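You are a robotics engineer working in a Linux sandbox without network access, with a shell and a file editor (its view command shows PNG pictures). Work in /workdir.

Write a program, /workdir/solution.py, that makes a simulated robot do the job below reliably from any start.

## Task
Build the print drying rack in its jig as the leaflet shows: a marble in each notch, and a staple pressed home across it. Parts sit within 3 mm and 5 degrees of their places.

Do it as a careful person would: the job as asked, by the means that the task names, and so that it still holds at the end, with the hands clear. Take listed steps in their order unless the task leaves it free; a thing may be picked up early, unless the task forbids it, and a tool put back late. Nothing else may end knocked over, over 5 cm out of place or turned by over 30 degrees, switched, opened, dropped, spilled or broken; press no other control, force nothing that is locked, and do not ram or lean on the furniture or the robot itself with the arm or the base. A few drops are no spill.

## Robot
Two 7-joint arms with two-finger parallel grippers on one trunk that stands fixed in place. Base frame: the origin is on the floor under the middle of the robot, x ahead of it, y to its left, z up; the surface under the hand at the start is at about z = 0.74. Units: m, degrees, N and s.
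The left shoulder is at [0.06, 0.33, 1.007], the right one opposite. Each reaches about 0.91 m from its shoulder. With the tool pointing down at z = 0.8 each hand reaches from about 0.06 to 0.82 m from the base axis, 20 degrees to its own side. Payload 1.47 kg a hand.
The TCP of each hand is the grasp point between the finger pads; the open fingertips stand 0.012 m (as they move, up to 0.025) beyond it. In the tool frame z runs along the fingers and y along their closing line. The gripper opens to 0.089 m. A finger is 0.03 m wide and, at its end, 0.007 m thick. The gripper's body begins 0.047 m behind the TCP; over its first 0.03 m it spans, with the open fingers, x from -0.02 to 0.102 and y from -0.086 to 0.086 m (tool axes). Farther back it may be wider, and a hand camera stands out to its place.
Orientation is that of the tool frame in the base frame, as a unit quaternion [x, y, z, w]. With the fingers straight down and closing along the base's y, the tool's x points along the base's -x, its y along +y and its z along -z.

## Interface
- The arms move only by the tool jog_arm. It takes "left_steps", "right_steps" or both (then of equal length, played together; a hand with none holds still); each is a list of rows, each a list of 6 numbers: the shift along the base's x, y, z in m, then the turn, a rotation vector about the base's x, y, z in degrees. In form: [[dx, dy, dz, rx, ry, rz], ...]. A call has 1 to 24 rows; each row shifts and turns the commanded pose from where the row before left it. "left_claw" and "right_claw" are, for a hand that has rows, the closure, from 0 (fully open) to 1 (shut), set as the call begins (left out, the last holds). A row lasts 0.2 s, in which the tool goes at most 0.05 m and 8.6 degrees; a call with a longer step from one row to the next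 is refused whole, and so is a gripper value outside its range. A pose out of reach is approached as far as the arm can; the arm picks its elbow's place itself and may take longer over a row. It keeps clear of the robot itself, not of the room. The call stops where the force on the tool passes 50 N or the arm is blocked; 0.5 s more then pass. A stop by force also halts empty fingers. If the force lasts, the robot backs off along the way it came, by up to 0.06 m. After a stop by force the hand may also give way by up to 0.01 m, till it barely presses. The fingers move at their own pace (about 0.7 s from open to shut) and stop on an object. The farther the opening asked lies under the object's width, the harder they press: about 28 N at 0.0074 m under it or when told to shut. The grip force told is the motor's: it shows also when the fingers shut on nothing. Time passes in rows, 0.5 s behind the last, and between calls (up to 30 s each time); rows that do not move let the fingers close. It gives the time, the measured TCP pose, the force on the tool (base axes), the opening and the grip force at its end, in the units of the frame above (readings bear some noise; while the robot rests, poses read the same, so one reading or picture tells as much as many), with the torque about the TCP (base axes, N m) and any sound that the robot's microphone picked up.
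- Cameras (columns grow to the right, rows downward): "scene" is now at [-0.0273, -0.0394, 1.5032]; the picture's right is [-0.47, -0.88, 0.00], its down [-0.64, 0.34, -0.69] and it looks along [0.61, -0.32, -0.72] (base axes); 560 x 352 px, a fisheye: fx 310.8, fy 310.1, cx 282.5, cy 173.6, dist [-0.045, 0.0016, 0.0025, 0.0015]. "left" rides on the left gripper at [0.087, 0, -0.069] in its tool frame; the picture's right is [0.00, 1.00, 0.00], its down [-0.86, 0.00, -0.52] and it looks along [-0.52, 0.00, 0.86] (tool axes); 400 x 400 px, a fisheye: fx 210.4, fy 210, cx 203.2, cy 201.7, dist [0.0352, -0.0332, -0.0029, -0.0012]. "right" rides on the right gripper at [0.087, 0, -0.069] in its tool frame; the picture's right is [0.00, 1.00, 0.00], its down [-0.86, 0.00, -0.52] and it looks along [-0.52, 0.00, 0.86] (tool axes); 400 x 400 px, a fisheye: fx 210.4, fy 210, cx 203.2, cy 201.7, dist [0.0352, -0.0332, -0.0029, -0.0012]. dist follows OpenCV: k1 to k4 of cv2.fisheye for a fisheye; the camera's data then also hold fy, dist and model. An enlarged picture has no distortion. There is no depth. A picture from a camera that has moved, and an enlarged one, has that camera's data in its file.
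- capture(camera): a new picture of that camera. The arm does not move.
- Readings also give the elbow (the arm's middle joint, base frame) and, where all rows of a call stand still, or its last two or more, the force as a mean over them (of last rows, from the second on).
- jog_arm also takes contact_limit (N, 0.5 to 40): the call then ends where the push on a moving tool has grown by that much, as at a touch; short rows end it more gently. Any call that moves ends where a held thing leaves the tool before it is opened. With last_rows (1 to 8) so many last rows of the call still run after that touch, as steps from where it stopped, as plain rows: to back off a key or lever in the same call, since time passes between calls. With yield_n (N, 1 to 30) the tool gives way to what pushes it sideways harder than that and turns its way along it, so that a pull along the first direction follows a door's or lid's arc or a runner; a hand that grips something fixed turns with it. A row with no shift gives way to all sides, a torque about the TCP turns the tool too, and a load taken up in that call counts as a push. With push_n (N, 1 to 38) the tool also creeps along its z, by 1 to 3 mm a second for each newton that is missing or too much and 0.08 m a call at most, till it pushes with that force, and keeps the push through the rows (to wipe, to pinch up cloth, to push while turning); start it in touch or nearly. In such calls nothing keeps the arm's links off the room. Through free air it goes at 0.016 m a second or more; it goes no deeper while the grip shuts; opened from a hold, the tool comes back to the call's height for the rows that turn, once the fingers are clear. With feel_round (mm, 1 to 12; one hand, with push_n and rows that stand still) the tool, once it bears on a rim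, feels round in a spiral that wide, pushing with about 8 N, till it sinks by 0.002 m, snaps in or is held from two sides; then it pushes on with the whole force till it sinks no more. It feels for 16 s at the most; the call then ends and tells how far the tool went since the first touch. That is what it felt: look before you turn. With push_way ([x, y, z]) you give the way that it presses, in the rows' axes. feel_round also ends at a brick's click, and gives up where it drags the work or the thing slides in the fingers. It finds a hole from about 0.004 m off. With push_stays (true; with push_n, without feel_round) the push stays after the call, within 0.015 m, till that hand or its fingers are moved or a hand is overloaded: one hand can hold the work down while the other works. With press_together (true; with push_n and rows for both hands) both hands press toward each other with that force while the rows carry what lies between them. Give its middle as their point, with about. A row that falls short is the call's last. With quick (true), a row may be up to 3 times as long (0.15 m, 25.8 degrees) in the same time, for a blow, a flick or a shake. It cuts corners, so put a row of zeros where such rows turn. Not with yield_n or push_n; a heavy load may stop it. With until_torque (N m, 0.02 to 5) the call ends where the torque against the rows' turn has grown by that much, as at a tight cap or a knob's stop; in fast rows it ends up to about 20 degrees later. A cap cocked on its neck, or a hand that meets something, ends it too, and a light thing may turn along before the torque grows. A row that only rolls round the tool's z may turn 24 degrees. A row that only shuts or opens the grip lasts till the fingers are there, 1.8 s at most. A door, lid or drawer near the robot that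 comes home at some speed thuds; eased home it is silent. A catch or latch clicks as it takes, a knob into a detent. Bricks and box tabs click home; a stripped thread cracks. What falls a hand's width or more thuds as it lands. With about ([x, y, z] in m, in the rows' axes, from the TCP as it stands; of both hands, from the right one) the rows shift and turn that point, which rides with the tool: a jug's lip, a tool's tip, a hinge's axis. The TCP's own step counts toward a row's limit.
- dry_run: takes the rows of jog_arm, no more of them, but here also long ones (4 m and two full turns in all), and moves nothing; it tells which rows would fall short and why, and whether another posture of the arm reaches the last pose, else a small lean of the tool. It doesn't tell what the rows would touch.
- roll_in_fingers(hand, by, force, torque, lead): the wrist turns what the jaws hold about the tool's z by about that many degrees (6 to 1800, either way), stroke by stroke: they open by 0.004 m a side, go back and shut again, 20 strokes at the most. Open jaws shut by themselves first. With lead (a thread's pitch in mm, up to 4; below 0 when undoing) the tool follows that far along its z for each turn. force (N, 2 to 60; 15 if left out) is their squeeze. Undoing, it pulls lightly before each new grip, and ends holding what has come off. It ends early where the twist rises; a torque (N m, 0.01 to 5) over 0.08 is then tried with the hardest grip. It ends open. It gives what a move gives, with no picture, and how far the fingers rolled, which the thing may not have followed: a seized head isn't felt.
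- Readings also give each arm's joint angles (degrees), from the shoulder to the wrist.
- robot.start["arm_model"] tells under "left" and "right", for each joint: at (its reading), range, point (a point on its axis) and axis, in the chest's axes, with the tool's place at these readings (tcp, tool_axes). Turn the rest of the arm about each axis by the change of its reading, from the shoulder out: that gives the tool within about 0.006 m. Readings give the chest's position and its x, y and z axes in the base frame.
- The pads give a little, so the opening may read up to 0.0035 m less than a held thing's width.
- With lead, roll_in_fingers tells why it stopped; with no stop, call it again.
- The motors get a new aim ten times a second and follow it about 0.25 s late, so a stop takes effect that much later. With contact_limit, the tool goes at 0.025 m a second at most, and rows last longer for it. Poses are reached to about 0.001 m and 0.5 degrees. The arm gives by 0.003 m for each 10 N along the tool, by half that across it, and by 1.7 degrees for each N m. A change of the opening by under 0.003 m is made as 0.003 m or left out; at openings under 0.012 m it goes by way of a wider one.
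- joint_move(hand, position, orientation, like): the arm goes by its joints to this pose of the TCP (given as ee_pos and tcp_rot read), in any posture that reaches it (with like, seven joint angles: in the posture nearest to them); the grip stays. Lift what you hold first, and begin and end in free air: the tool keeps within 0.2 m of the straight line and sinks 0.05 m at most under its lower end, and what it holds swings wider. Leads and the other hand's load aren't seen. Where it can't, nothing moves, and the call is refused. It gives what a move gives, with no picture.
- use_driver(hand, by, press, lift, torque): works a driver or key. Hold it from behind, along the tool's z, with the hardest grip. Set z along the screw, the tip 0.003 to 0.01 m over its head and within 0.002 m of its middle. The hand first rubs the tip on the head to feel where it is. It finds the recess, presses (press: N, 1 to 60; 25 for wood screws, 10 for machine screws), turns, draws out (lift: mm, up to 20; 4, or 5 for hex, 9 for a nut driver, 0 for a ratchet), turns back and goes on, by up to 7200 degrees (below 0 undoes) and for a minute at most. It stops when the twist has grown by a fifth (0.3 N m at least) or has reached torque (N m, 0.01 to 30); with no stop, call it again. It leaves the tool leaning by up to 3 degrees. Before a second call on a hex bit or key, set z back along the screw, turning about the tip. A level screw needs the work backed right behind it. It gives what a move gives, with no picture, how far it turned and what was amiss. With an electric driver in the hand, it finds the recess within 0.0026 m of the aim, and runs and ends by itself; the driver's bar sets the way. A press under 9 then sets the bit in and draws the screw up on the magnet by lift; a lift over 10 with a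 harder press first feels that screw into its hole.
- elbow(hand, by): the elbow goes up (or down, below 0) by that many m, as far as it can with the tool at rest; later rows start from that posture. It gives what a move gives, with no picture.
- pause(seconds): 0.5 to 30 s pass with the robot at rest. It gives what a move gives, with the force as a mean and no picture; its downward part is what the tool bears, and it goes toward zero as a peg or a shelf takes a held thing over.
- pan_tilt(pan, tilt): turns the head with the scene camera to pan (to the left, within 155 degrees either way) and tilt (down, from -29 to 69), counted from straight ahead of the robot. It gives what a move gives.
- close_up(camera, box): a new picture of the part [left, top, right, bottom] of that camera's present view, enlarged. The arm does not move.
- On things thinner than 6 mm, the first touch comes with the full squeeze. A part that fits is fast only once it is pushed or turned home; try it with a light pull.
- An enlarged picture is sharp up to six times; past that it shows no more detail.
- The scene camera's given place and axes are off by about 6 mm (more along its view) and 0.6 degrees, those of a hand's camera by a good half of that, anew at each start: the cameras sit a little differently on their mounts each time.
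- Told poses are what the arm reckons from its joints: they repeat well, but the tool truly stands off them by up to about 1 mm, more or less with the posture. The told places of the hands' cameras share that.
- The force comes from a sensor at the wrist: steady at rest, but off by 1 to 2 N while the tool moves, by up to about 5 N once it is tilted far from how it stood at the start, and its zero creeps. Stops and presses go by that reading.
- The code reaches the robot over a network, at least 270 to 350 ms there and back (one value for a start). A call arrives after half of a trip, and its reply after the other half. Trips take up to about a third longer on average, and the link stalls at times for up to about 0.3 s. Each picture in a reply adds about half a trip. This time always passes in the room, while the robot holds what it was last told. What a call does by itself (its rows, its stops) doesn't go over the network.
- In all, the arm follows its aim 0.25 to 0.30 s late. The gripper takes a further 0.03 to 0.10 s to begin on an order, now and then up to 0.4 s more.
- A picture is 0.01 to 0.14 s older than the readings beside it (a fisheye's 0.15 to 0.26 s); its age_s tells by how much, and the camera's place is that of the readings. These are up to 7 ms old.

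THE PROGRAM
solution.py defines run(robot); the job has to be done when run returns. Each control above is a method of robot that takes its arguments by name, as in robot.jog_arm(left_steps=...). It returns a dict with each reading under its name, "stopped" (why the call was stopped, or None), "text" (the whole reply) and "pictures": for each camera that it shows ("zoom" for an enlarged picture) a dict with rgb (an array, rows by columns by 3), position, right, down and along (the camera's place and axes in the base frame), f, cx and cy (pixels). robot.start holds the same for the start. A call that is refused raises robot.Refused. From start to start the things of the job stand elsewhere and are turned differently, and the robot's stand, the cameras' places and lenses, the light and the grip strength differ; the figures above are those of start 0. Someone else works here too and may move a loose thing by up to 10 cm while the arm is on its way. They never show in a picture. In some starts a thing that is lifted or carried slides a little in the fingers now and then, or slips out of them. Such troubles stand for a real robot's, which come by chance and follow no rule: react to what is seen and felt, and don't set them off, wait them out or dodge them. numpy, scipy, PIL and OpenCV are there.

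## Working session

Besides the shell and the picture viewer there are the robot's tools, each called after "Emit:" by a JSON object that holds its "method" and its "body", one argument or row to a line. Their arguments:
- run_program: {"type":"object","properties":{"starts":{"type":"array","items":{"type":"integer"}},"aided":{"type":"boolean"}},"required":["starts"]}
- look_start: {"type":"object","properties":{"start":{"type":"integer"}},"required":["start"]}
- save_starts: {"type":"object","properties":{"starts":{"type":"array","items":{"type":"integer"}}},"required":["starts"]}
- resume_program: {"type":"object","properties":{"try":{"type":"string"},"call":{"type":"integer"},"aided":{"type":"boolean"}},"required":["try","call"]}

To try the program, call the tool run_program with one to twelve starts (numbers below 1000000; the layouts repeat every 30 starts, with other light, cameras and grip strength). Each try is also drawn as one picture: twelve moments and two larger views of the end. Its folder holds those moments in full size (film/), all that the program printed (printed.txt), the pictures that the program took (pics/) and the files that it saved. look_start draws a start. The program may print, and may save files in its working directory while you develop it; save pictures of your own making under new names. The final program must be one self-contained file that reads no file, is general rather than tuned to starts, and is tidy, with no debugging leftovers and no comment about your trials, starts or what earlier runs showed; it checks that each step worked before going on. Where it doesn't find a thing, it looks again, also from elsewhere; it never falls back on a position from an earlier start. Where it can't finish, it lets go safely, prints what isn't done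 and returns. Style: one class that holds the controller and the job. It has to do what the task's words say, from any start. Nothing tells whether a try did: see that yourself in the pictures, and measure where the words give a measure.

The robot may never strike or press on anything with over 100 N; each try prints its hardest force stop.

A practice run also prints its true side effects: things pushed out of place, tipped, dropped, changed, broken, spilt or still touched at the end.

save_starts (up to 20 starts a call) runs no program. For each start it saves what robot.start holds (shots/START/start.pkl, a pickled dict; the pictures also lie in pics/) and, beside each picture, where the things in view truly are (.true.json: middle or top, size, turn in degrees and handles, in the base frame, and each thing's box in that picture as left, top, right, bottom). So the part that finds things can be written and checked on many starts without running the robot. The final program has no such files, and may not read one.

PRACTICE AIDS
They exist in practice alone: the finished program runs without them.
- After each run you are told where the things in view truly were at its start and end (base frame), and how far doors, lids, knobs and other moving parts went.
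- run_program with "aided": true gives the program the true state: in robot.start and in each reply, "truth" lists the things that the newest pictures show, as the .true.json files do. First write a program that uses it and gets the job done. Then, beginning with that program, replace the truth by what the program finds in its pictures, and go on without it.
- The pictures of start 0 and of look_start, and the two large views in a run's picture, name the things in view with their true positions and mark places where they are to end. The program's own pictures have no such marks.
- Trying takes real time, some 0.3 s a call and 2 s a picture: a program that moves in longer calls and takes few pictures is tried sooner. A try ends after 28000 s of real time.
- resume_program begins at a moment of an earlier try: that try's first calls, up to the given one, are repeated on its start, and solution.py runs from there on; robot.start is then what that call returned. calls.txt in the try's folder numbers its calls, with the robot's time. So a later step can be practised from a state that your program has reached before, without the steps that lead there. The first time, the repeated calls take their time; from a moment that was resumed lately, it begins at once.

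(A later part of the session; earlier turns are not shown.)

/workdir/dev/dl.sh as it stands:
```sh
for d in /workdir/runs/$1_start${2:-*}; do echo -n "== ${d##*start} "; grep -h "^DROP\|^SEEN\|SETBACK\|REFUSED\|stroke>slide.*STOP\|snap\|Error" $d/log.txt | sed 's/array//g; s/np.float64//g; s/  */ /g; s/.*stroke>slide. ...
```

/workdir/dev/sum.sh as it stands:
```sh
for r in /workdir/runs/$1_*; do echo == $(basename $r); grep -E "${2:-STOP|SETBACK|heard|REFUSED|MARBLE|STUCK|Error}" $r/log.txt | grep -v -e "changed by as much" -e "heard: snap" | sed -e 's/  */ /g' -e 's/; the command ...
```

Emit:
{"method": "run_program", "body": {
  "starts": [301,303,306,310,313,317,325,328],
  "aided": true
}}

```text
start 301: the program ran to its end; ended at 656 s after 323 calls; force stops 0; side effects: none; picture: runs/039_start301/film.png
truly, at the start (base frame, m): notched rail middle [0.442, -0.258, 0.753], turned -114.0 degrees; blue marble middle [0.485, -0.497, 0.75], turned 150.0 degrees; blue marble middle [0.567, -0.483, 0.75], turned -164.0 degrees; blue marble middle [0.629, -0.496, 0.75], turned -125.0 degrees; wire staple middle [0.5, -0.055, 0.757], turned -90.0 degrees; wire staple middle [0.545, -0.055, 0.757], turned -90.0 degrees; wire staple middle [0.59, -0.055, 0.757], turned -90.0 degrees; blue bundle middle [0.565, 0.055, 0.748], turned 0.0 degrees; white sample box right front ear middle [0.478, 0.137, 0.741], turned to -0.0 degrees (shut 90.0, open 0.0); white sample box right side middle [0.565, 0.137, 0.741], turned to 0.0 degrees (shut 90.0, open 0.0)
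truly, at the end (base frame, m): notched rail middle [0.586, -0.254, 0.762], turned -90.0 degrees; blue marble middle [0.583, -0.251, 0.763], turned -29.0 degrees; blue marble middle [0.583, -0.176, 0.763], turned 16.0 degrees; blue marble middle [0.583, -0.327, 0.763], turned 54.0 degrees; wire staple middle [0.583, -0.33, 0.768], turned -90.0 degrees; wire staple middle [0.583, -0.254, 0.768], turned -90.0 degrees; wire staple middle [0.583, -0.178, 0.768], turned -90.0 degrees; drying rack leaflet middle [0.792, -0.29, 0.873], turned -80.0 degrees; white sample box inner wall middle [0.418, 0.29, 0.741], turned to -0.0 degrees (shut 90.0, open 0.0); white sample box wall top middle [0.447, 0.29, 0.741], turned to -0.0 degrees (shut 90.0, open 0.0); white sample box front wall middle [0.477, 0.29, 0.741], turned to -0.0 degrees (shut 90.0, open 0.0); blue bundle middle [0.565, 0.055, 0.748], turned 0.0 degrees; white sample box right front ear middle [0.478, 0.137, 0.741], turned to -0.0 degrees (shut 90.0, open 0.0); white sample box middle [0.565, 0.29, 0.741], turned -90.0 degrees; white sample box left front ear middle [0.478, 0.443, 0.741], turned to -0.0 degrees (shut 90.0, open 0.0); white sample box right side middle [0.565, 0.137, 0.741], turned to 0.0 degrees (shut 90.0, open 0.0)
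truly, parts that move: white sample box right front ear turns from 90 (shut) to 0 (open) degrees: -0 at the start, -0 to -0 on the way, -0 at the end; white sample box right side turns from 90 (shut) to 0 (open) degrees: 0 at the start, 0 to 0 on the way, 0 at the end; white sample box inner wall turns from 90 (shut) to 0 (open) degrees: -0 at the start, -0 to -0 on the way, -0 at the end; white sample box wall top turns from 90 (shut) to 0 (open) degrees: -0 at the start, -0 to -0 on the way, -0 at the end; white sample box front wall turns from 90 (shut) to 0 (open) degrees: -0 at the start, -0 to -0 on the way, -0 at the end; white sample box left front ear turns from 90 (shut) to 0 (open) degrees: -0 at the start, -0 to -0 on the way, -0 at the end; white sample box left side turns from 90 (shut) to 0 (open) degrees: 0 at the start, 0 to 0 on the way, 0 at the end; white sample box back wall turns from 90 (shut) to 0 (open) degrees: -0 at the start, -0 to -0 on the way, -0 at the end
323;656.2

start 303: the program ran to its end; ended at 555 s after 343 calls; force stops 1, the hardest at 50 N; side effects: none; picture: runs/039_start303/film.png
truly, at the start (base frame, m): notched rail middle [0.44, -0.233, 0.753], turned -87.0 degrees; blue marble middle [0.668, -0.122, 0.75], turned -127.0 degrees; blue marble middle [0.515, -0.157, 0.75], turned 145.0 degrees; blue marble middle [0.671, -0.273, 0.75], turned 39.0 degrees; wire staple middle [0.5, -0.005, 0.757], turned -90.0 degrees; wire staple middle [0.545, -0.005, 0.757], turned -90.0 degrees; wire staple middle [0.59, -0.005, 0.757], turned -90.0 degrees; blue bundle middle [0.565, 0.105, 0.748], turned 0.0 degrees; white sample box right front ear middle [0.478, 0.187, 0.741], turned to -0.0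 degrees (shut 90.0, open 0.0); white sample box right side middle [0.565, 0.187, 0.741], turned to 0.0 degrees (shut 90.0, open 0.0); white sample box right back ear middle [0.653, 0.187, 0.741], turned to 0.0 degrees (shut 90.0, open 0.0); white sample box wall top middle [0.447, 0.34, 0.741], turned to -0.0 degrees (shut 90.0, open 0.0); white sample box front wall middle [0.477, 0.34, 0.741], turned to -0.0 degrees (shut 90.0, open 0.0); white sample box inner wall middle [0.418, 0.34, 0.741], turned to -0.0 degrees (shut 90.0, open 0.0); white sample box middle [0.565, 0.34, 0.741], turned -90.0 degrees; white sample box right lid wing middle [0.74, 0.199, 0.741], turned to 0.0 degrees (shut 90.0, open 0.0)
truly, at the end (base frame, m): notched rail middle [0.585, -0.205, 0.762], turned -90.0 degrees; blue marble middle [0.583, -0.202, 0.763], turned -126.0 degrees; blue marble middle [0.583, -0.126, 0.763], turned -125.0 degrees; blue marble middle [0.583, -0.278, 0.763], turned 84.0 degrees; wire staple middle [0.5, -0.005, 0.757], turned -90.0 degrees; wire staple middle [0.545, -0.005, 0.757], turned -90.0 degrees; wire staple middle [0.59, -0.005, 0.757], turned -90.0 degrees; blue bundle middle [0.565, 0.105, 0.748], turned 0.0 degrees; white sample box right front ear middle [0.478, 0.187, 0.741], turned to -0.0 degrees (shut 90.0, open 0.0); white sample box right side middle [0.565, 0.187, 0.741], turned to 0.0 degrees (shut 90.0, open 0.0); white sample box right back ear middle [0.653, 0.187, 0.741], turned to 0.0 degrees (shut 90.0, open 0.0); white sample box inner wall middle [0.418, 0.34, 0.741], turned to -0.0 degrees (shut 90.0, open 0.0); white sample box wall top middle [0.447, 0.34, 0.741], turned to -0.0 degrees (shut 90.0, open 0.0); white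 sample box front wall middle [0.477, 0.34, 0.741], turned to -0.0 degrees (shut 90.0, open 0.0); white sample box right lid wing middle [0.74, 0.199, 0.741], turned to 0.0 degrees (shut 90.0, open 0.0); drying rack leaflet middle [0.836, -0.156, 0.873], turned -99.0 degrees
truly, parts that move: white sample box right front ear turns from 90 (shut) to 0 (open) degrees: -0 at the start, -0 to -0 on the way, -0 at the end; white sample box right side turns from 90 (shut) to 0 (open) degrees: 0 at the start, 0 to 0 on the way, 0 at the end; white sample box right back ear turns from 90 (shut) to 0 (open) degrees: 0 at the start, 0 to 0 on the way, 0 at the end; white sample box wall top turns from 90 (shut) to 0 (open) degrees: -0 at the start, -0 to -0 on the way, -0 at the end; white sample box front wall turns from 90 (shut) to 0 (open) degrees: -0 at the start, -0 to -0 on the way, -0 at the end; white sample box inner wall turns from 90 (shut) to 0 (open) degrees: -0 at the start, -0 to -0 on the way, -0 at the end; white sample box right lid wing turns from 90 (shut) to 0 (open) degrees: 0 at the start, 0 to 0 on the way, 0 at the end; white sample box left front ear turns from 90 (shut) to 0 (open) degrees: -0 at the start, -0 to -0 on the way, -0 at the end
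343;555.3;a staple did not stay in the fingers;a staple did not stay in the fingers;a staple did not stay in the fingers;a staple did not stay in the fingers;a staple did not stay in the fingers;a staple did not stay in the fingers;a staple did not stay in the fingers; as a staple did not stay in the fingers. Not done: the right staple, the middle staple, the left staple, the last check.

start 306: the program ran to its end; ended at 1125 s after 595 calls; force stops 0; side effects: none; picture: runs/039_start306/film.png
truly, at the start (base frame, m): notched rail middle [0.379, -0.35, 0.753], turned -109.0 degrees; blue marble middle [0.592, -0.409, 0.75], turned -18.0 degrees; blue marble middle [0.677, -0.316, 0.75], turned -4.0 degrees; blue marble middle [0.612, -0.343, 0.75], turned -144.0 degrees; wire staple middle [0.45, -0.005, 0.757], turned -90.0 degrees; wire staple middle [0.495, -0.005, 0.757], turned -90.0 degrees; wire staple middle [0.54, -0.005, 0.757], turned -90.0 degrees; blue bundle middle [0.515, 0.105, 0.748], turned 0.0 degrees; white sample box right front ear middle [0.428, 0.187, 0.741], turned to -0.0 degrees (shut 90.0, open 0.0); white sample box right side middle [0.515, 0.187, 0.741], turned to 0.0 degrees (shut 90.0, open 0.0); white sample box right back ear middle [0.603, 0.187, 0.741], turned to 0.0 degrees (shut 90.0, open 0.0); drying rack leaflet middle [0.785, -0.252, 0.873], turned -79.0 degrees
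truly, at the end (base frame, m): notched rail middle [0.535, -0.205, 0.762], turned -90.0 degrees; blue marble middle [0.534, -0.202, 0.763], turned 72.0 degrees; blue marble middle [0.533, -0.126, 0.763], turned 75.0 degrees; blue marble middle [0.533, -0.278, 0.763], turned 141.0 degrees; wire staple middle [0.532, -0.281, 0.768], turned 90.0 degrees; wire staple middle [0.532, -0.205, 0.768], turned 90.0 degrees; wire staple middle [0.532, -0.129, 0.768], turned -90.0 degrees; drying rack leaflet middle [0.785, -0.252, 0.873], turned -79.0 degrees; white sample box inner wall middle [0.368, 0.34, 0.741], turned to -0.0 degrees (shut 90.0, open 0.0); white sample box wall top middle [0.397, 0.34, 0.741], turned to -0.0 degrees (shut 90.0, open 0.0); white sample box front wall middle [0.427, 0.34, 0.741], turned to -0.0 degrees (shut 90.0, open 0.0); white sample box right front ear middle [0.428, 0.187, 0.741], turned to -0.0 degrees (shut 90.0, open 0.0); blue bundle middle [0.515, 0.105, 0.748], turned 0.0 degrees; white sample box middle [0.515, 0.34, 0.741], turned -90.0 degrees; white sample box right side middle [0.515, 0.187, 0.741], turned to 0.0 degrees (shut 90.0, open 0.0); white sample box left front ear middle [0.428, 0.493, 0.741], turned to -0.0 degrees (shut 90.0, open 0.0)
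truly, parts that move: white sample box right front ear turns from 90 (shut) to 0 (open) degrees: -0 at the start, -0 to -0 on the way, -0 at the end; white sample box right side turns from 90 (shut) to 0 (open) degrees: 0 at the start, 0 to 0 on the way, 0 at the end; white sample box right back ear turns from 90 (shut) to 0 (open) degrees: 0 at the start, 0 to 0 on the way, 0 at the end; white sample box inner wall turns from 90 (shut) to 0 (open) degrees: -0 at the start, -0 to -0 on the way, -0 at the end; white sample box wall top turns from 90 (shut) to 0 (open) degrees: -0 at the start, -0 to -0 on the way, -0 at the end; white sample box front wall turns from 90 (shut) to 0 (open) degrees: -0 at the start, -0 to -0 on the way, -0 at the end; white sample box left front ear turns from 90 (shut) to 0 (open) degrees: -0 at the start, -0 to -0 on the way, -0 at the end; white sample box back wall turns from 90 (shut) to 0 (open) degrees: -0 at the start, -0 to -0 on the way, -0 at the end
595;1124.6;a staple did not stay in the fingers;a fallen staple did not stay in the fingers;a fallen staple did not stay in the fingers

start 310: the program ran to its end; ended at 1825 s after 1012 calls; force stops 1, the hardest at 50 N; side effects: none; picture: runs/039_start310/film.png
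truly, at the start (base frame, m): notched rail middle [0.318, -0.202, 0.753], turned -77.0 degrees; blue marble middle [0.431, -0.393, 0.764], turned 149.0 degrees; blue marble middle [0.51, -0.161, 0.75], turned 89.0 degrees; blue marble middle [0.508, -0.424, 0.75], turned -156.0 degrees; wire staple middle [0.35, -0.005, 0.757], turned -90.0 degrees; wire staple middle [0.395, -0.005, 0.757], turned -90.0 degrees; wire staple middle [0.44, -0.005, 0.757], turned -90.0 degrees; drying rack leaflet middle [0.667, -0.215, 0.873], turned -83.0 degrees; blue bundle middle [0.415, 0.105, 0.748], turned 0.0 degrees; white sample box right side middle [0.415, 0.187, 0.741], turned to 0.0 degrees (shut 90.0, open 0.0); white sample box right front ear middle [0.328, 0.187, 0.741], turned to -0.0 degrees (shut 90.0, open 0.0); white sample box right back ear middle [0.503, 0.187, 0.741], turned to 0.0 degrees (shut 90.0, open 0.0); white sample box right lid wing middle [0.589, 0.199, 0.741], turned to 0.0 degrees (shut 90.0, open 0.0)
truly, at the end (base frame, m): notched rail middle [0.435, -0.205, 0.762], turned -90.0 degrees; blue marble middle [0.434, -0.278, 0.763], turned -151.0 degrees; blue marble middle [0.433, -0.125, 0.763], turned 179.0 degrees; blue marble middle [0.434, -0.201, 0.763], turned 24.0 degrees; wire staple middle [0.433, -0.281, 0.768], turned -90.0 degrees; wire staple middle [0.432, -0.205, 0.768], turned -90.0 degrees; wire staple middle [0.432, -0.129, 0.768], turned -90.0 degrees; drying rack leaflet middle [0.667, -0.215, 0.873], turned -83.0 degrees; white sample box middle [0.415, 0.34, 0.741], turned -90.0 degrees; white sample box front wall middle [0.327, 0.34, 0.741], turned to -0.0 degrees (shut 90.0, open 0.0); white sample box right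 side middle [0.415, 0.187, 0.741], turned to 0.0 degrees (shut 90.0, open 0.0); white sample box right front ear middle [0.328, 0.187, 0.741], turned to -0.0 degrees (shut 90.0, open 0.0); white sample box wall top middle [0.297, 0.34, 0.741], turned to -0.0 degrees (shut 90.0, open 0.0); white sample box inner wall middle [0.268, 0.34, 0.741], turned to -0.0 degrees (shut 90.0, open 0.0); blue bundle middle [0.415, 0.105, 0.748], turned 0.0 degrees; white sample box back wall middle [0.503, 0.34, 0.741], turned to -0.0 degrees (shut 90.0, open 0.0)
truly, parts that move: white sample box right side turns from 90 (shut) to 0 (open) degrees: 0 at the start, 0 to 0 on the way, 0 at the end; white sample box right front ear turns from 90 (shut) to 0 (open) degrees: -0 at the start, -0 to -0 on the way, -0 at the end; white sample box right back ear turns from 90 (shut) to 0 (open) degrees: 0 at the start, 0 to 0 on the way, 0 at the end; white sample box right lid wing turns from 90 (shut) to 0 (open) degrees: 0 at the start, 0 to 0 on the way, 0 at the end; white sample box front wall turns from 90 (shut) to 0 (open) degrees: -0 at the start, -0 to -0 on the way, -0 at the end; white sample box wall top turns from 90 (shut) to 0 (open) degrees: -0 at the start, -0 to -0 on the way, -0 at the end; white sample box inner wall turns from 90 (shut) to 0 (open) degrees: -0 at the start, -0 to -0 on the way, -0 at the end; white sample box back wall turns from 90 (shut) to 0 (open) degrees: -0 at the start, -0 to -0 on the way, -0 at the end
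1009;1824.8;a staple did not stay in the fingers;a staple did not stay in the fingers;the arm was stopped on its way;a fallen staple did not stay in the fingers;a fallen staple did not stay in the fingers

start 313: the program ran to its end; ended at 649 s after 407 calls; force stops 0; side effects: none; picture: runs/039_start313/film.png
truly, at the start (base frame, m): notched rail middle [0.366, -0.233, 0.753], turned -89.0 degrees; blue marble middle [0.575, -0.479, 0.75], turned -140.0 degrees; blue marble middle [0.523, -0.164, 0.759], turned 7.0 degrees; blue marble middle [0.517, -0.283, 0.759], turned 128.0 degrees; wire staple middle [0.45, -0.005, 0.757], turned -90.0 degrees; wire staple middle [0.495, -0.005, 0.757], turned -90.0 degrees; wire staple middle [0.54, -0.005, 0.757], turned -90.0 degrees; blue bundle middle [0.515, 0.105, 0.748], turned 0.0 degrees; white sample box right front ear middle [0.428, 0.187, 0.741], turned to -0.0 degrees (shut 90.0, open 0.0); white sample box right side middle [0.515, 0.187, 0.741], turned to 0.0 degrees (shut 90.0, open 0.0); white sample box right back ear middle [0.603, 0.187, 0.741], turned to 0.0 degrees (shut 90.0, open 0.0); white sample box right lid wing middle [0.689, 0.199, 0.741], turned to 0.0 degrees (shut 90.0, open 0.0); drying rack leaflet middle [0.768, -0.228, 0.873], turned -94.0 degrees; white sample box front wall middle [0.427, 0.34, 0.741], turned to -0.0 degrees (shut 90.0, open 0.0); white sample box middle [0.515, 0.34, 0.741], turned -90.0 degrees; white sample box wall top middle [0.397, 0.34, 0.741], turned to -0.0 degrees (shut 90.0, open 0.0)
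truly, at the end (base frame, m): notched rail middle [0.536, -0.204, 0.762], turned -90.0 degrees; blue marble middle [0.535, -0.126, 0.763], turned 38.0 degrees; blue marble middle [0.535, -0.278, 0.763], turned 11.0 degrees; blue marble middle [0.534, -0.202, 0.763], turned 157.0 degrees; wire staple middle [0.531, -0.26, 0.771], turned -139.0 degrees; wire staple middle [0.495, -0.005, 0.757], turned -90.0 degrees; wire staple middle [0.54, -0.005, 0.757], turned -90.0 degrees; drying rack leaflet middle [0.768, -0.228, 0.873], turned -94.0 degrees; white sample box inner wall middle [0.368, 0.34, 0.741], turned to -0.0 degrees (shut 90.0, open 0.0); white sample box wall top middle [0.397, 0.34, 0.741], turned to -0.0 degrees (shut 90.0, open 0.0); white sample box front wall middle [0.427, 0.34, 0.741], turned to -0.0 degrees (shut 90.0, open 0.0); white sample box right front ear middle [0.428, 0.187, 0.741], turned to -0.0 degrees (shut 90.0, open 0.0); white sample box middle [0.515, 0.34, 0.741], turned -90.0 degrees; white sample box right side middle [0.515, 0.187, 0.741], turned to 0.0 degrees (shut 90.0, open 0.0); blue bundle middle [0.515, 0.105, 0.748], turned 0.0 degrees; white sample box left front ear middle [0.428, 0.493, 0.741], turned to -0.0 degrees (shut 90.0, open 0.0)
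truly, parts that move: white sample box right front ear turns from 90 (shut) to 0 (open) degrees: -0 at the start, -0 to -0 on the way, -0 at the end; white sample box right side turns from 90 (shut) to 0 (open) degrees: 0 at the start, 0 to 0 on the way, 0 at the end; white sample box right back ear turns from 90 (shut) to 0 (open) degrees: 0 at the start, 0 to 0 on the way, 0 at the end; white sample box right lid wing turns from 90 (shut) to 0 (open) degrees: 0 at the start, 0 to 0 on the way, 0 at the end; white sample box front wall turns from 90 (shut) to 0 (open) degrees: -0 at the start, -0 to -0 on the way, -0 at the end; white sample box wall top turns from 90 (shut) to 0 (open) degrees: -0 at the start, -0 to -0 on the way, -0 at the end; white sample box inner wall turns from 90 (shut) to 0 (open) degrees: -0 at the start, -0 to -0 on the way, -0 at the end; white sample box left front ear turns from 90 (shut) to 0 (open) degrees: -0 at the start, -0 to -0 on the way, -0 at the end
407;648.5;the fingers met something beside a fallen staple;the fingers met something beside a fallen staple;the fingers met something beside a fallen staple;the fingers met something beside a fallen staple;the fingers met something beside a fallen staple;the fingers met something beside a fallen staple;the fingers met something beside a fallen staple; as the fingers met something beside a fallen staple. Not done: the right staple, the middle staple, the left staple, the last check.

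start 317: the program ran to its end; ended at 674 s after 340 calls; force stops 0; side effects: none; picture: runs/039_start317/film.png
truly, at the start (base frame, m): notched rail middle [0.409, -0.301, 0.753], turned 85.0 degrees; blue marble middle [0.493, -0.281, 0.75], turned 66.0 degrees; blue marble middle [0.518, -0.195, 0.75], turned -94.0 degrees; blue marble middle [0.566, -0.29, 0.759], turned 98.0 degrees; wire staple middle [0.5, -0.055, 0.757], turned -90.0 degrees; wire staple middle [0.545, -0.055, 0.757], turned -90.0 degrees; wire staple middle [0.59, -0.055, 0.757], turned -90.0 degrees; white sample box right front ear middle [0.478, 0.137, 0.741], turned to -0.0 degrees (shut 90.0, open 0.0); blue bundle middle [0.565, 0.055, 0.748], turned 0.0 degrees; white sample box right side middle [0.565, 0.137, 0.741], turned to 0.0 degrees (shut 90.0, open 0.0); white sample box inner wall middle [0.418, 0.29, 0.741], turned to -0.0 degrees (shut 90.0, open 0.0); white sample box wall top middle [0.447, 0.29, 0.741], turned to -0.0 degrees (shut 90.0, open 0.0); white sample box front wall middle [0.477, 0.29, 0.741], turned to -0.0 degrees (shut 90.0, open 0.0); white sample box right back ear middle [0.653, 0.137, 0.741], turned to 0.0 degrees (shut 90.0, open 0.0); white sample box middle [0.565, 0.29, 0.741], turned -90.0 degrees; drying rack leaflet middle [0.835, -0.263, 0.873], turned -92.0 degrees
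truly, at the end (base frame, m): notched rail middle [0.585, -0.255, 0.762], turned -90.0 degrees; blue marble middle [0.583, -0.253, 0.763], turned 66.0 degrees; blue marble middle [0.583, -0.176, 0.763], turned -4.0 degrees; blue marble middle [0.583, -0.327, 0.763], turned 103.0 degrees; wire staple middle [0.583, -0.331, 0.768], turned -90.0 degrees; wire staple middle [0.582, -0.255, 0.768], turned -90.0 degrees; wire staple middle [0.582, -0.179, 0.768], turned -90.0 degrees; drying rack leaflet middle [0.835, -0.263, 0.873], turned -92.0 degrees; white sample box inner wall middle [0.418, 0.29, 0.741], turned to -0.0 degrees (shut 90.0, open 0.0); white sample box wall top middle [0.447, 0.29, 0.741], turned to -0.0 degrees (shut 90.0, open 0.0); white sample box front wall middle [0.477, 0.29, 0.741], turned to -0.0 degrees (shut 90.0, open 0.0); blue bundle middle [0.565, 0.055, 0.748], turned 0.0 degrees; white sample box right front ear middle [0.478, 0.137, 0.741], turned to -0.0 degrees (shut 90.0, open 0.0); white sample box middle [0.565, 0.29, 0.741], turned -90.0 degrees; white sample box left front ear middle [0.478, 0.443, 0.741], turned to -0.0 degrees (shut 90.0, open 0.0); white sample box right side middle [0.565, 0.137, 0.741], turned to 0.0 degrees (shut 90.0, open 0.0)
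truly, parts that move: white sample box right front ear turns from 90 (shut) to 0 (open) degrees: -0 at the start, -0 to -0 on the way, -0 at the end; white sample box right side turns from 90 (shut) to 0 (open) degrees: 0 at the start, 0 to 0 on the way, 0 at the end; white sample box inner wall turns from 90 (shut) to 0 (open) degrees: -0 at the start, -0 to -0 on the way, -0 at the end; white sample box wall top turns from 90 (shut) to 0 (open) degrees: -0 at the start, -0 to -0 on the way, -0 at the end; white sample box front wall turns from 90 (shut) to 0 (open) degrees: -0 at the start, -0 to -0 on the way, -0 at the end; white sample box right back ear turns from 90 (shut) to 0 (open) degrees: 0 at the start, 0 to 0 on the way, 0 at the end; white sample box left front ear turns from 90 (shut) to 0 (open) degrees: -0 at the start, -0 to -0 on the way, -0 at the end; white sample box left side turns from 90 (shut) to 0 (open) degrees: 0 at the start, 0 to 0 on the way, 0 at the end
340;673.4

start 325: the program ran to its end; ended at 987 s after 506 calls; force stops 0; side effects: none; picture: runs/039_start325/film.png
truly, at the start (base frame, m): notched rail middle [0.385, -0.319, 0.753], turned 90.0 degrees; blue marble middle [0.609, -0.312, 0.75], turned -150.0 degrees; blue marble middle [0.623, -0.467, 0.75], turned -80.0 degrees; blue marble middle [0.61, -0.396, 0.75], turned 156.0 degrees; wire staple middle [0.495, -0.105, 0.757], turned -90.0 degrees; blue bundle middle [0.515, 0.005, 0.748], turned 0.0 degrees; white sample box right front ear middle [0.428, 0.087, 0.741], turned to -0.0 degrees (shut 90.0, open 0.0); white sample box right side middle [0.515, 0.087, 0.741], turned to 0.0 degrees (shut 90.0, open 0.0); white sample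 box right back ear middle [0.603, 0.087, 0.741], turned to 0.0 degrees (shut 90.0, open 0.0); white sample box front wall middle [0.427, 0.24, 0.741], turned to -0.0 degrees (shut 90.0, open 0.0); white sample box middle [0.515, 0.24, 0.741], turned -90.0 degrees; white sample box wall top middle [0.397, 0.24, 0.741], turned to -0.0 degrees (shut 90.0, open 0.0); white sample box right lid wing middle [0.689, 0.099, 0.741], turned to 0.0 degrees (shut 90.0, open 0.0); white sample box inner wall middle [0.368, 0.24, 0.741], turned to -0.0 degrees (shut 90.0, open 0.0); white sample box back wall middle [0.603, 0.24, 0.741], turned to -0.0 degrees (shut 90.0, open 0.0)
truly, at the end (base frame, m): notched rail middle [0.535, -0.305, 0.762], turned -90.0 degrees; blue marble middle [0.533, -0.226, 0.763], turned -60.0 degrees; blue marble middle [0.533, -0.379, 0.763], turned -80.0 degrees; blue marble middle [0.533, -0.303, 0.763], turned -114.0 degrees; wire staple middle [0.532, -0.381, 0.768], turned -90.0 degrees; wire staple middle [0.532, -0.305, 0.768], turned 90.0 degrees; wire staple middle [0.532, -0.229, 0.768], turned -90.0 degrees; drying rack leaflet middle [0.799, -0.309, 0.873], turned -78.0 degrees; white sample box inner wall middle [0.368, 0.24, 0.741], turned to -0.0 degrees (shut 90.0, open 0.0); white sample box wall top middle [0.397, 0.24, 0.741], turned to -0.0 degrees (shut 90.0, open 0.0); white sample box front wall middle [0.427, 0.24, 0.741], turned to -0.0 degrees (shut 90.0, open 0.0); white sample box left front ear middle [0.428, 0.393, 0.741], turned to -0.0 degrees (shut 90.0, open 0.0); blue bundle middle [0.515, 0.005, 0.748], turned 0.0 degrees; white sample box middle [0.515, 0.24, 0.741], turned -90.0 degrees; white sample box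 left side middle [0.515, 0.393, 0.741], turned to 0.0 degrees (shut 90.0, open 0.0); white sample box right front ear middle [0.428, 0.087, 0.741], turned to -0.0 degrees (shut 90.0, open 0.0)
truly, parts that move: white sample box right front ear turns from 90 (shut) to 0 (open) degrees: -0 at the start, -0 to -0 on the way, -0 at the end; white sample box right side turns from 90 (shut) to 0 (open) degrees: 0 at the start, 0 to 0 on the way, 0 at the end; white sample box right back ear turns from 90 (shut) to 0 (open) degrees: 0 at the start, 0 to 0 on the way, 0 at the end; white sample box front wall turns from 90 (shut) to 0 (open) degrees: -0 at the start, -0 to -0 on the way, -0 at the end; white sample box wall top turns from 90 (shut) to 0 (open) degrees: -0 at the start, -0 to -0 on the way, -0 at the end; white sample box right lid wing turns from 90 (shut) to 0 (open) degrees: 0 at the start, 0 to 0 on the way, 0 at the end; white sample box inner wall turns from 90 (shut) to 0 (open) degrees: -0 at the start, -0 to -0 on the way, -0 at the end; white sample box back wall turns from 90 (shut) to 0 (open) degrees: -0 at the start, -0 to -0 on the way, -0 at the end
506;986.4;a staple does not sit right in the fingers

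start 328: the program ran to its end; ended at 1049 s after 576 calls; force stops 0; side effects: none; picture: runs/039_start328/film.png
truly, at the start (base frame, m): notched rail middle [0.488, -0.186, 0.753], turned -95.0 degrees; blue marble middle [0.637, -0.416, 0.75], turned -121.0 degrees; blue marble middle [0.393, -0.134, 0.75], turned 84.0 degrees; blue marble middle [0.455, -0.431, 0.75], turned 132.0 degrees; wire staple middle [0.5, -0.005, 0.757], turned -90.0 degrees; wire staple middle [0.59, -0.005, 0.757], turned -90.0 degrees; white sample box right front ear middle [0.478, 0.187, 0.741], turned to -0.0 degrees (shut 90.0, open 0.0); blue bundle middle [0.565, 0.105, 0.748], turned 0.0 degrees; white sample box right side middle [0.565, 0.187, 0.741], turned to 0.0 degrees (shut 90.0, open 0.0)
truly, at the end (base frame, m): notched rail middle [0.586, -0.204, 0.762], turned -90.0 degrees; blue marble middle [0.584, -0.126, 0.763], turned -30.0 degrees; blue marble middle [0.584, -0.278, 0.763], turned 84.0 degrees; blue marble middle [0.584, -0.203, 0.763], turned -2.0 degrees; wire staple middle [0.583, -0.28, 0.768], turned -90.0 degrees; wire staple middle [0.583, -0.204, 0.768], turned -90.0 degrees; wire staple middle [0.583, -0.128, 0.768], turned 90.0 degrees; drying rack leaflet middle [0.832, -0.172, 0.873], turned -102.0 degrees; white sample box inner wall middle [0.418, 0.34, 0.741], turned to -0.0 degrees (shut 90.0, open 0.0); white sample box wall top middle [0.447, 0.34, 0.741], turned to -0.0 degrees (shut 90.0, open 0.0); white sample box front wall middle [0.477, 0.34, 0.741], turned to -0.0 degrees (shut 90.0, open 0.0); blue bundle middle [0.565, 0.105, 0.748], turned 0.0 degrees; white sample box right front ear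 middle [0.478, 0.187, 0.741], turned to -0.0 degrees (shut 90.0, open 0.0); white sample box middle [0.565, 0.34, 0.741], turned -90.0 degrees; white sample box right side middle [0.565, 0.187, 0.741], turned to 0.0 degrees (shut 90.0, open 0.0); white sample box left front ear middle [0.478, 0.493, 0.741], turned to -0.0 degrees (shut 90.0, open 0.0)
truly, parts that move: white sample box right front ear turns from 90 (shut) to 0 (open) degrees: -0 at the start, -0 to -0 on the way, -0 at the end; white sample box right side turns from 90 (shut) to 0 (open) degrees: 0 at the start, 0 to 0 on the way, 0 at the end; white sample box inner wall turns from 90 (shut) to 0 (open) degrees: -0 at the start, -0 to -0 on the way, -0 at the end; white sample box wall top turns from 90 (shut) to 0 (open) degrees: -0 at the start, -0 to -0 on the way, -0 at the end; white sample box front wall turns from 90 (shut) to 0 (open) degrees: -0 at the start, -0 to -0 on the way, -0 at the end; white sample box left front ear turns from 90 (shut) to 0 (open) degrees: -0 at the start, -0 to -0 on the way, -0 at the end; white sample box back wall turns from 90 (shut) to 0 (open) degrees: -0 at the start, -0 to -0 on the way, -0 at the end; white sample box right back ear turns from 90 (shut) to 0 (open) degrees: 0 at the start, 0 to 0 on the way, 0 at the end
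576;1048.5;a staple did not stay in the fingers;a staple did not stay in the fingers;a staple did not stay in the fingers;a staple did not stay in the fingers
```

```bash
cd /workdir/runs; cp ../dev/solution_033.py ../solution.py; bash ../dev/dl.sh 039 | sed 's/None err None;/-;/g' | cut -c1-1300; c(){ sed 's/fit_staple>//g; s/fetch_staple>//; s/stopped in row//' | cut -c1-170; }; echo; grep -n "take_staple" 039_start303/log.txt | c | head -32; grep -n -B7 -A3 "passed its limit" 039_start303/log.txt | c;  grep -n -B12 -A4 "passed its limit" 039_start310/log.txt | c
```

```text
== 301 [-199, -87, 16], 0 err 2.0, 1.1;DROP 2;[-203, -80, 27], 2 err 2.0, 1.2;snap;DROP hang;[189, -69, 8], 40 err 2.0, 1.2;DROP hang;[190, -65, 8], 40 err 4.0, 2.1;snap;DROP hang;[189, -66, 8], 40 err 5.0, 2.3;snap;
== 303 [-200, -85, 16], 0 err 0.0, 1.8;!a staple did not stay in the fingers;[-200, -85, 16], 0 err 1.0, 1.7;!a staple did not stay in the fingers;[-200, -85, 16], 1 err 1.0, 2.1;!a staple did not stay in the fingers;[-200, -85, 16], 0 err 1.0, 2.1;!a staple did not stay in the fingers;[-200, -85, 16], 0 err 1.0, 1.3;!a staple did not stay in the fingers;[-200, -85, 16], 0 err 1.0, 2.1;!a staple did not stay in the fingers;[-200, -85, 16], 1 err 0.0, 2.0;!a staple did not stay in the fingers;
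== 306 [-200, -84, 15], 0 err 1.0, 2.7;!a staple did not stay in the fingers;[-200, -84, 15], 1 err 1.0, 2.5;DROP 3;[-90, -66, 0], 90 err 1.0, 2.2;[190, -73, 7], 40 err 2.0, 1.8;snap;DROP 3;[-134, -66, 5], 90 err 4.0, 1.9;!a fallen staple did not stay in the fingers;[-138, -65, 5], 90 err 4.0, 2.7;!a fallen staple did not stay in the fingers;[-104, -123, 0], 90 err 6.0, 1.3;[191, -72, 7], 40 err 4.0, 2.1;DROP 3;[-146, -9, 19], 90 err 5.0, 1.9;[ -0, -113, 0], 90 err 6.0, 1.3;[191, -74, 7], 40 err 2.0, 2.1;snap;DROP 3;[-82, -39, 22], 87 err 1.0, 1.9;[190, -73, 7], 40 err 3.0, 2.5;snap;
== 310 [-200, -85, 17], 0 err 1.0, 1.7;!a staple did not stay in the fingers;[-200, -85, 17], 0 err 2.0, 1.8;!a staple did not stay in the fingers;[-200, -85, 17], 1 err 0.0, 1.5;DROP 2;[-207, -92, 19], 90 err 9.0, 0.6;!the arm was stopped on its way;-;-;None err FALSE;-;-;None err FALSE;-;-;None err FALSE;-;-;-;[172, -79, 16], 90 err 4.0, 1.2;[188, -71, 9], 40 err 4.0, 0.9;snap;DROP 3;[-19, -65, 2], 90 err 9.0, 3.5;!a fallen staple did not stay in the fingers;[-19, -64, 2], 90 err 10.0, 3.4;!a fallen staple did not stay in the fingers;[-25, -64, 2], 90 err 4.0, 3.1;[188, -72, 9], 40 err 3.0, 0.5;REFUSED;DROP 2;[-197, -35, 28], 0 err 0.0, 1.2;snap;DROP 4;None err FALSE;None err FALSE;None err FALSE;-;[ 45, -71, 2], 90 err 15.0, 2.4;[189, -71, 9], 40 err 3.0, 0.9;REFUSED;REFUSED;snap;
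== 313 [-200, -84, 17], 0 err 1.0, 1.5;DROP 4;[55, -5, 31], 55 err 1.0, 1.6;!the fingers met something beside a fallen staple;[55, -4, 31], 55 err 1.0, 0.6;!the fingers met something beside a fallen staple;[55, -4, 31], 55 err 3.0, 1.8;!the fingers met something beside a fallen staple;[55, -4, 31], 55 err 3.0, 1.8;!the fingers met something beside a fallen staple;[55, -4, 31], 55 err 3.0, 1.7;!the fingers met something beside a fallen staple;[55, -4, 31], 55 err 3.0, 1.7;!the fingers met something beside a fallen staple;[55, -4, 31], 55 err 3.0, 1.4;!the fingers met something beside a fallen staple;
== 317 [-200, -85, 17], 0 err 1.0, 1.8;DROP hang;[188, -68, 9], 40 err 7.0, 1.9;snap;DROP hang;[189, -67, 9], 40 err 9.0, 2.2;DROP 1;[-195, -35, 28], 0 err 1.0, 1.0;snap;DROP hang;[189, -66, 9], 40 err 9.0, 1.6;snap;
== 325 [-200, -84, 17], 0 err 1.0, 1.3;DROP 2;[-194, -77, 19], 90 err 4.0, 1.7;[188, -71, 9], 40 err 4.0, 0.5;snap;DROP 1;[-197, -45, 19], 90 err 8.0, 2.7;[189, -71, 9], 40 err 6.0, 1.2;DROP 2;[-206, -31, 19], 90 err 13.0, 2.0;[188, -70, 9], 40 err 5.0, 1.3;snap;DROP 3;[-84, -28, 31], 41 err 24.0, 3.4;!a staple does not sit right in the fingers;[ 6, -99, 2], 90 err 4.0, 0.1;[189, -71, 9], 40 err 3.0, 0.3;snap;
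== 328 [-201, -85, 16], 0 err 1.0, 1.9;!a staple did not stay in the fingers;[-201, -85, 16], 0 err 0.0, 2.1;!a staple did not stay in the fingers;[-201, -85, 16], 1 err 1.0, 1.8;!a staple did not stay in the fingers;[-201, -85, 16], 0 err 0.0, 2.2;!a staple did not stay in the fingers;[-201, -85, 16], 0 err 0.0, 1.6;DROP 1;[-201, -84, 27], 1 err 1.0, 1.8;snap;DROP 3;[-36, -61, 1], 90 err 7.0, 1.9;[188, -70, 8], 40 err 7.0, 1.5;DROP 1;[-197, -30, 18], 90 err 9.0, 1.1;[189, -70, 8], 40 err 7.0, 1.3;snap;DROP 1;[-192, 7, 18], 90 err 3.0, 2.0;[188, -72, 8], 40 err 10.0, 2.2;snap;

309:#138 t233.6 take_staple>set_fingers [518.9  -1.  841.7] F [-0.2  0.  -0.1] w 60.0 0.1 
310:#139 t234.8 take_staple>travel>swing [500.2  -4.7 825.9] F [-0.1 -0.3  0. ] w 60.0 0.1 
311:#140 pic21 take_staple>look_at
312:  FIT take_staple 64 0.65 [ 0.  -0.2  0. ] [-0.  0.  0.] at [499.7  -4.6 767.4]
313:  FIT take_staple 28 1.04 [-0.  -0.1  0. ] [ 0.   0.  -0.6] at [499.6  -4.6 767.4]
314:#141 t238.3 take_staple>approach>slide [500.   -4.4 786.5] F [-0.3  0.1 -0.1] w 60.0 0.1 
315:#142 t240.0 take_staple>set_fingers [502.3  -4.1 791.4] F [-0.1 -0.5  7.7] w 35.3 0.1 
316:#143 t242.2 take_staple>slide [500.2  -4.6 806.7] F [-0.2  0.2  0. ] w 35.3 0.1 
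317:#144 t243.8 take_staple>slide [500.1  -4.6 831.4] F [-0.4 -0.3 -0.3] w 35.3 0.0 
370:#171 t284.2 take_staple>set_fingers [518.5  -0.8 841.1] F [-0.2  0.   0. ] w 60.0 0.0 
371:#172 t286.2 take_staple>travel>swing [500.1  -4.  825.6] F [-0.2  0.2 -0.1] w 60.0 0.1 
372:#173 pic21 take_staple>look_at
373:  FIT take_staple 64 0.63 [-0.1  0.1 -0. ] [-0. -0. -0.] at [500.   -4.5 767.3]
374:  FIT take_staple 28 1.16 [-0.  0. -0.] [-0. -0.  0.] at [500.   -4.5 767.3]
375:#174 t289.9 take_staple>approach>slide [499.8  -4.2 786.3] F [ 0.1  0.2 -0.1] w 60.0 0.1 
376:#175 t291.7 take_staple>set_fingers [500.    0.5 791.7] F [-0.2  1.   1.5] w 34.8 0.0 STOP  2 (right hand): the held thing left the tool; the commanded pose is now th
377:#176 t293.7 take_staple>slide [500.2  -5.4 804.9] F [-0.1  0.4 -0.4] w 35.3 0.0 
378:#177 t295.4 take_staple>slide [500.1  -5.  830.5] F [-0.4  0.2 -0.3] w 35.3 0.0 
431:#204 t336.0 take_staple>set_fingers [519.3  -1.1 841.9] F [-0.1  0.4  0.1] w 60.0 0.0 
432:#205 t337.2 take_staple>travel>swing [500.   -4.1 826.2] F [-0.7 -0.5  0.4] w 60.0 0.1 
433:#206 pic21 take_staple>look_at
434:  FIT take_staple 64 0.6 [ 0.6 -0.1 -0. ] [-0. -0. -0.] at [500.   -4.9 767.6]
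435:  FIT take_staple 28 1.09 [-0.   0.1 -0. ] [-0.  -0.  -0.4] at [500.   -4.9 767.6]
436:#207 t340.8 take_staple>approach>slide [499.6  -4.3 787.1] F [-0.1  0.1 -0.2] w 60.0 0.0 
437:#208 t342.9 take_staple>set_fingers [501.3  -2.8 791.2] F [-0.3  0.3  6. ] w 35.3 0.2 
438:#209 t345.4 take_staple>slide [499.7  -4.5 806.3] F [-0.3  0.1 -0.2] w 35.3 0.0 
439:#210 t347.1 take_staple>slide [499.7  -4.5 831.5] F [-0.4  0.  -0.5] w 35.3 0.0 
492:#237 t388.4 take_staple>set_fingers [519.3  -1.3 841.5] F [-0.5  0.4 -0.1] w 60.0 0.1 
493:#238 t389.7 take_staple>travel>swing [499.9  -3.6 826.1] F [ 0.   0.4 -0.2] w 60.0 0.1 
494:#239 pic21 take_staple>look_at
495:  FIT take_staple 64 0.66 [ 0.5 -0.1  0. ] [-0.  0.  0.] at [499.8  -4.8 767.6]
496:  FIT take_staple 28 1.1 [0. 0. 0.] [-0.   0.   0.3] at [499.8  -4.8 767.6]
613-SEEN (array([-200.,  -85.,   16.]), 0) err (np.float64(1.0), np.float64(2.1))
614-#303 t491.3 take_staple>set_fingers [518.9  -2.2 841. ] F [-0.3  0.   0. ] w 60.0 0.0 
615-#304 t492.6 take_staple>travel>swing [500.2  -4.5 826.2] F [-0.1  0.   0. ] w 60.0 0.2 
616-#305 pic21 take_staple>look_at
617-  FIT take_staple 64 0.61 [ 0.3 -0.2  0. ] [ 0.  0. -0.] at [499.7  -5.1 767.7]
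618-  FIT take_staple 28 1.06 [0.  0.2 0. ] [-0.   0.  -0.3] at [499.9  -5.1 767.7]
619-#306 t496.2 take_staple>approach>slide [499.9  -5.  786.4] F [-0.3  0.1  0.2] w 60.0 0.0 
620:#307 t497.5 take_staple>set_fingers [502.4  -3.4 791.4] F [-0.8 -0.2  3.5] w 34.8 0.1 STOP  2 (right hand): the force on the tool passed its limit at 50 N (the readin
621-#308 t499.5 take_staple>slide [498.5  -5.9 805.2] F [-0.4 -0.2 -0.2] w 35.3 0.1 
622-#309 t501.2 take_staple>slide [498.4  -5.6 829.9] F [0.  0.1 0. ] w 35.3 0.0 
623-SETBACK a staple did not stay in the fingers
1293-  FIT see_staple 72 1.24 [ 3.3 -0.2 -0.6] [-79.8  -0.9  -1.7] at [ 380.1 -185.2  740.4]
1294-SEEN (array([-19., -64.,   2.]), 90) err (np.float64(10.0), np.float64(3.4))
1295-#690 t1157.4 lift_fallen_staple>set_fingers [ 400.4 -181.6  840.2] F [ 0.9  0.3 -0.4] w 57.2 0.0 
1296-#691 t1162.0 lift_fallen_staple>travel>swing [ 360.5 -189.3  824.9] F [ 1.2  0.3 -0.3] w 57.2 0.2 
1297-#692 t1165.5 lift_fallen_staple>approach>slide [ 360.3 -189.   766.4] F [ 1.   0.5 -0.4] w 57.2 0.0 
1298-#693 t1167.9 lift_fallen_staple>slide [ 360.7 -190.   761.7] F [1.2 0.3 0. ] w 57.2 0.2 STOP  8 (right hand): the force on the tool changed by as much as was asked; 
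1299-#694 t1169.1 lift_fallen_staple>slide [ 360.6 -189.7  761.5] F [-2.8 -1.2  8.3] w 57.6 1.6 
1300-#695 t1170.6 lift_fallen_staple>set_fingers [ 361.  -188.4  762.7] F [-5.3 -0.7 14.7] w 52.4 4.8 
1301-#696 t1172.6 lift_fallen_staple>set_fingers [ 363.  -188.6  762.8] F [-1.2 -0.9 12.5] w 51.3 16.0 
1302-#697 t1173.9 lift_fallen_staple>set_fingers [ 363.4 -188.5  762.8] F [-2.8 -1.  18.5] w 51.3 16.4 
1303-#698 t1175.2 lift_fallen_staple>set_fingers [ 363.7 -188.5  762.6] F [-0.7 -0.6 15.6] w 50.8 27.3 
1304-#699 t1176.5 lift_fallen_staple>set_fingers [ 363.7 -188.6  762.7] F [-0.8 -1.  16.3] w 50.8 26.7 
1305:#700 t1177.7 lift_fallen_staple>slide [ 364.9 -189.9  765.3] F [-1.2 -5.1 14.6] w 37.2 3.7 STOP  2 (right hand): the force on the tool passed its limit at 50 N (the 
1306-SETBACK a fallen staple did not stay in the fingers
1307-#701 t1179.9 let_go>slide [ 362.2 -188.7  833.6] F [ 1.   0.4 -0.2] w 35.6 0.0 
1308-#702 t1183.1 see_notch>travel>swing [ 431.3 -122.1  833.7] F [1.2 0.4 0. ] w 35.6 0.0 
1309-#703 pic1 see_notch>look_at
```

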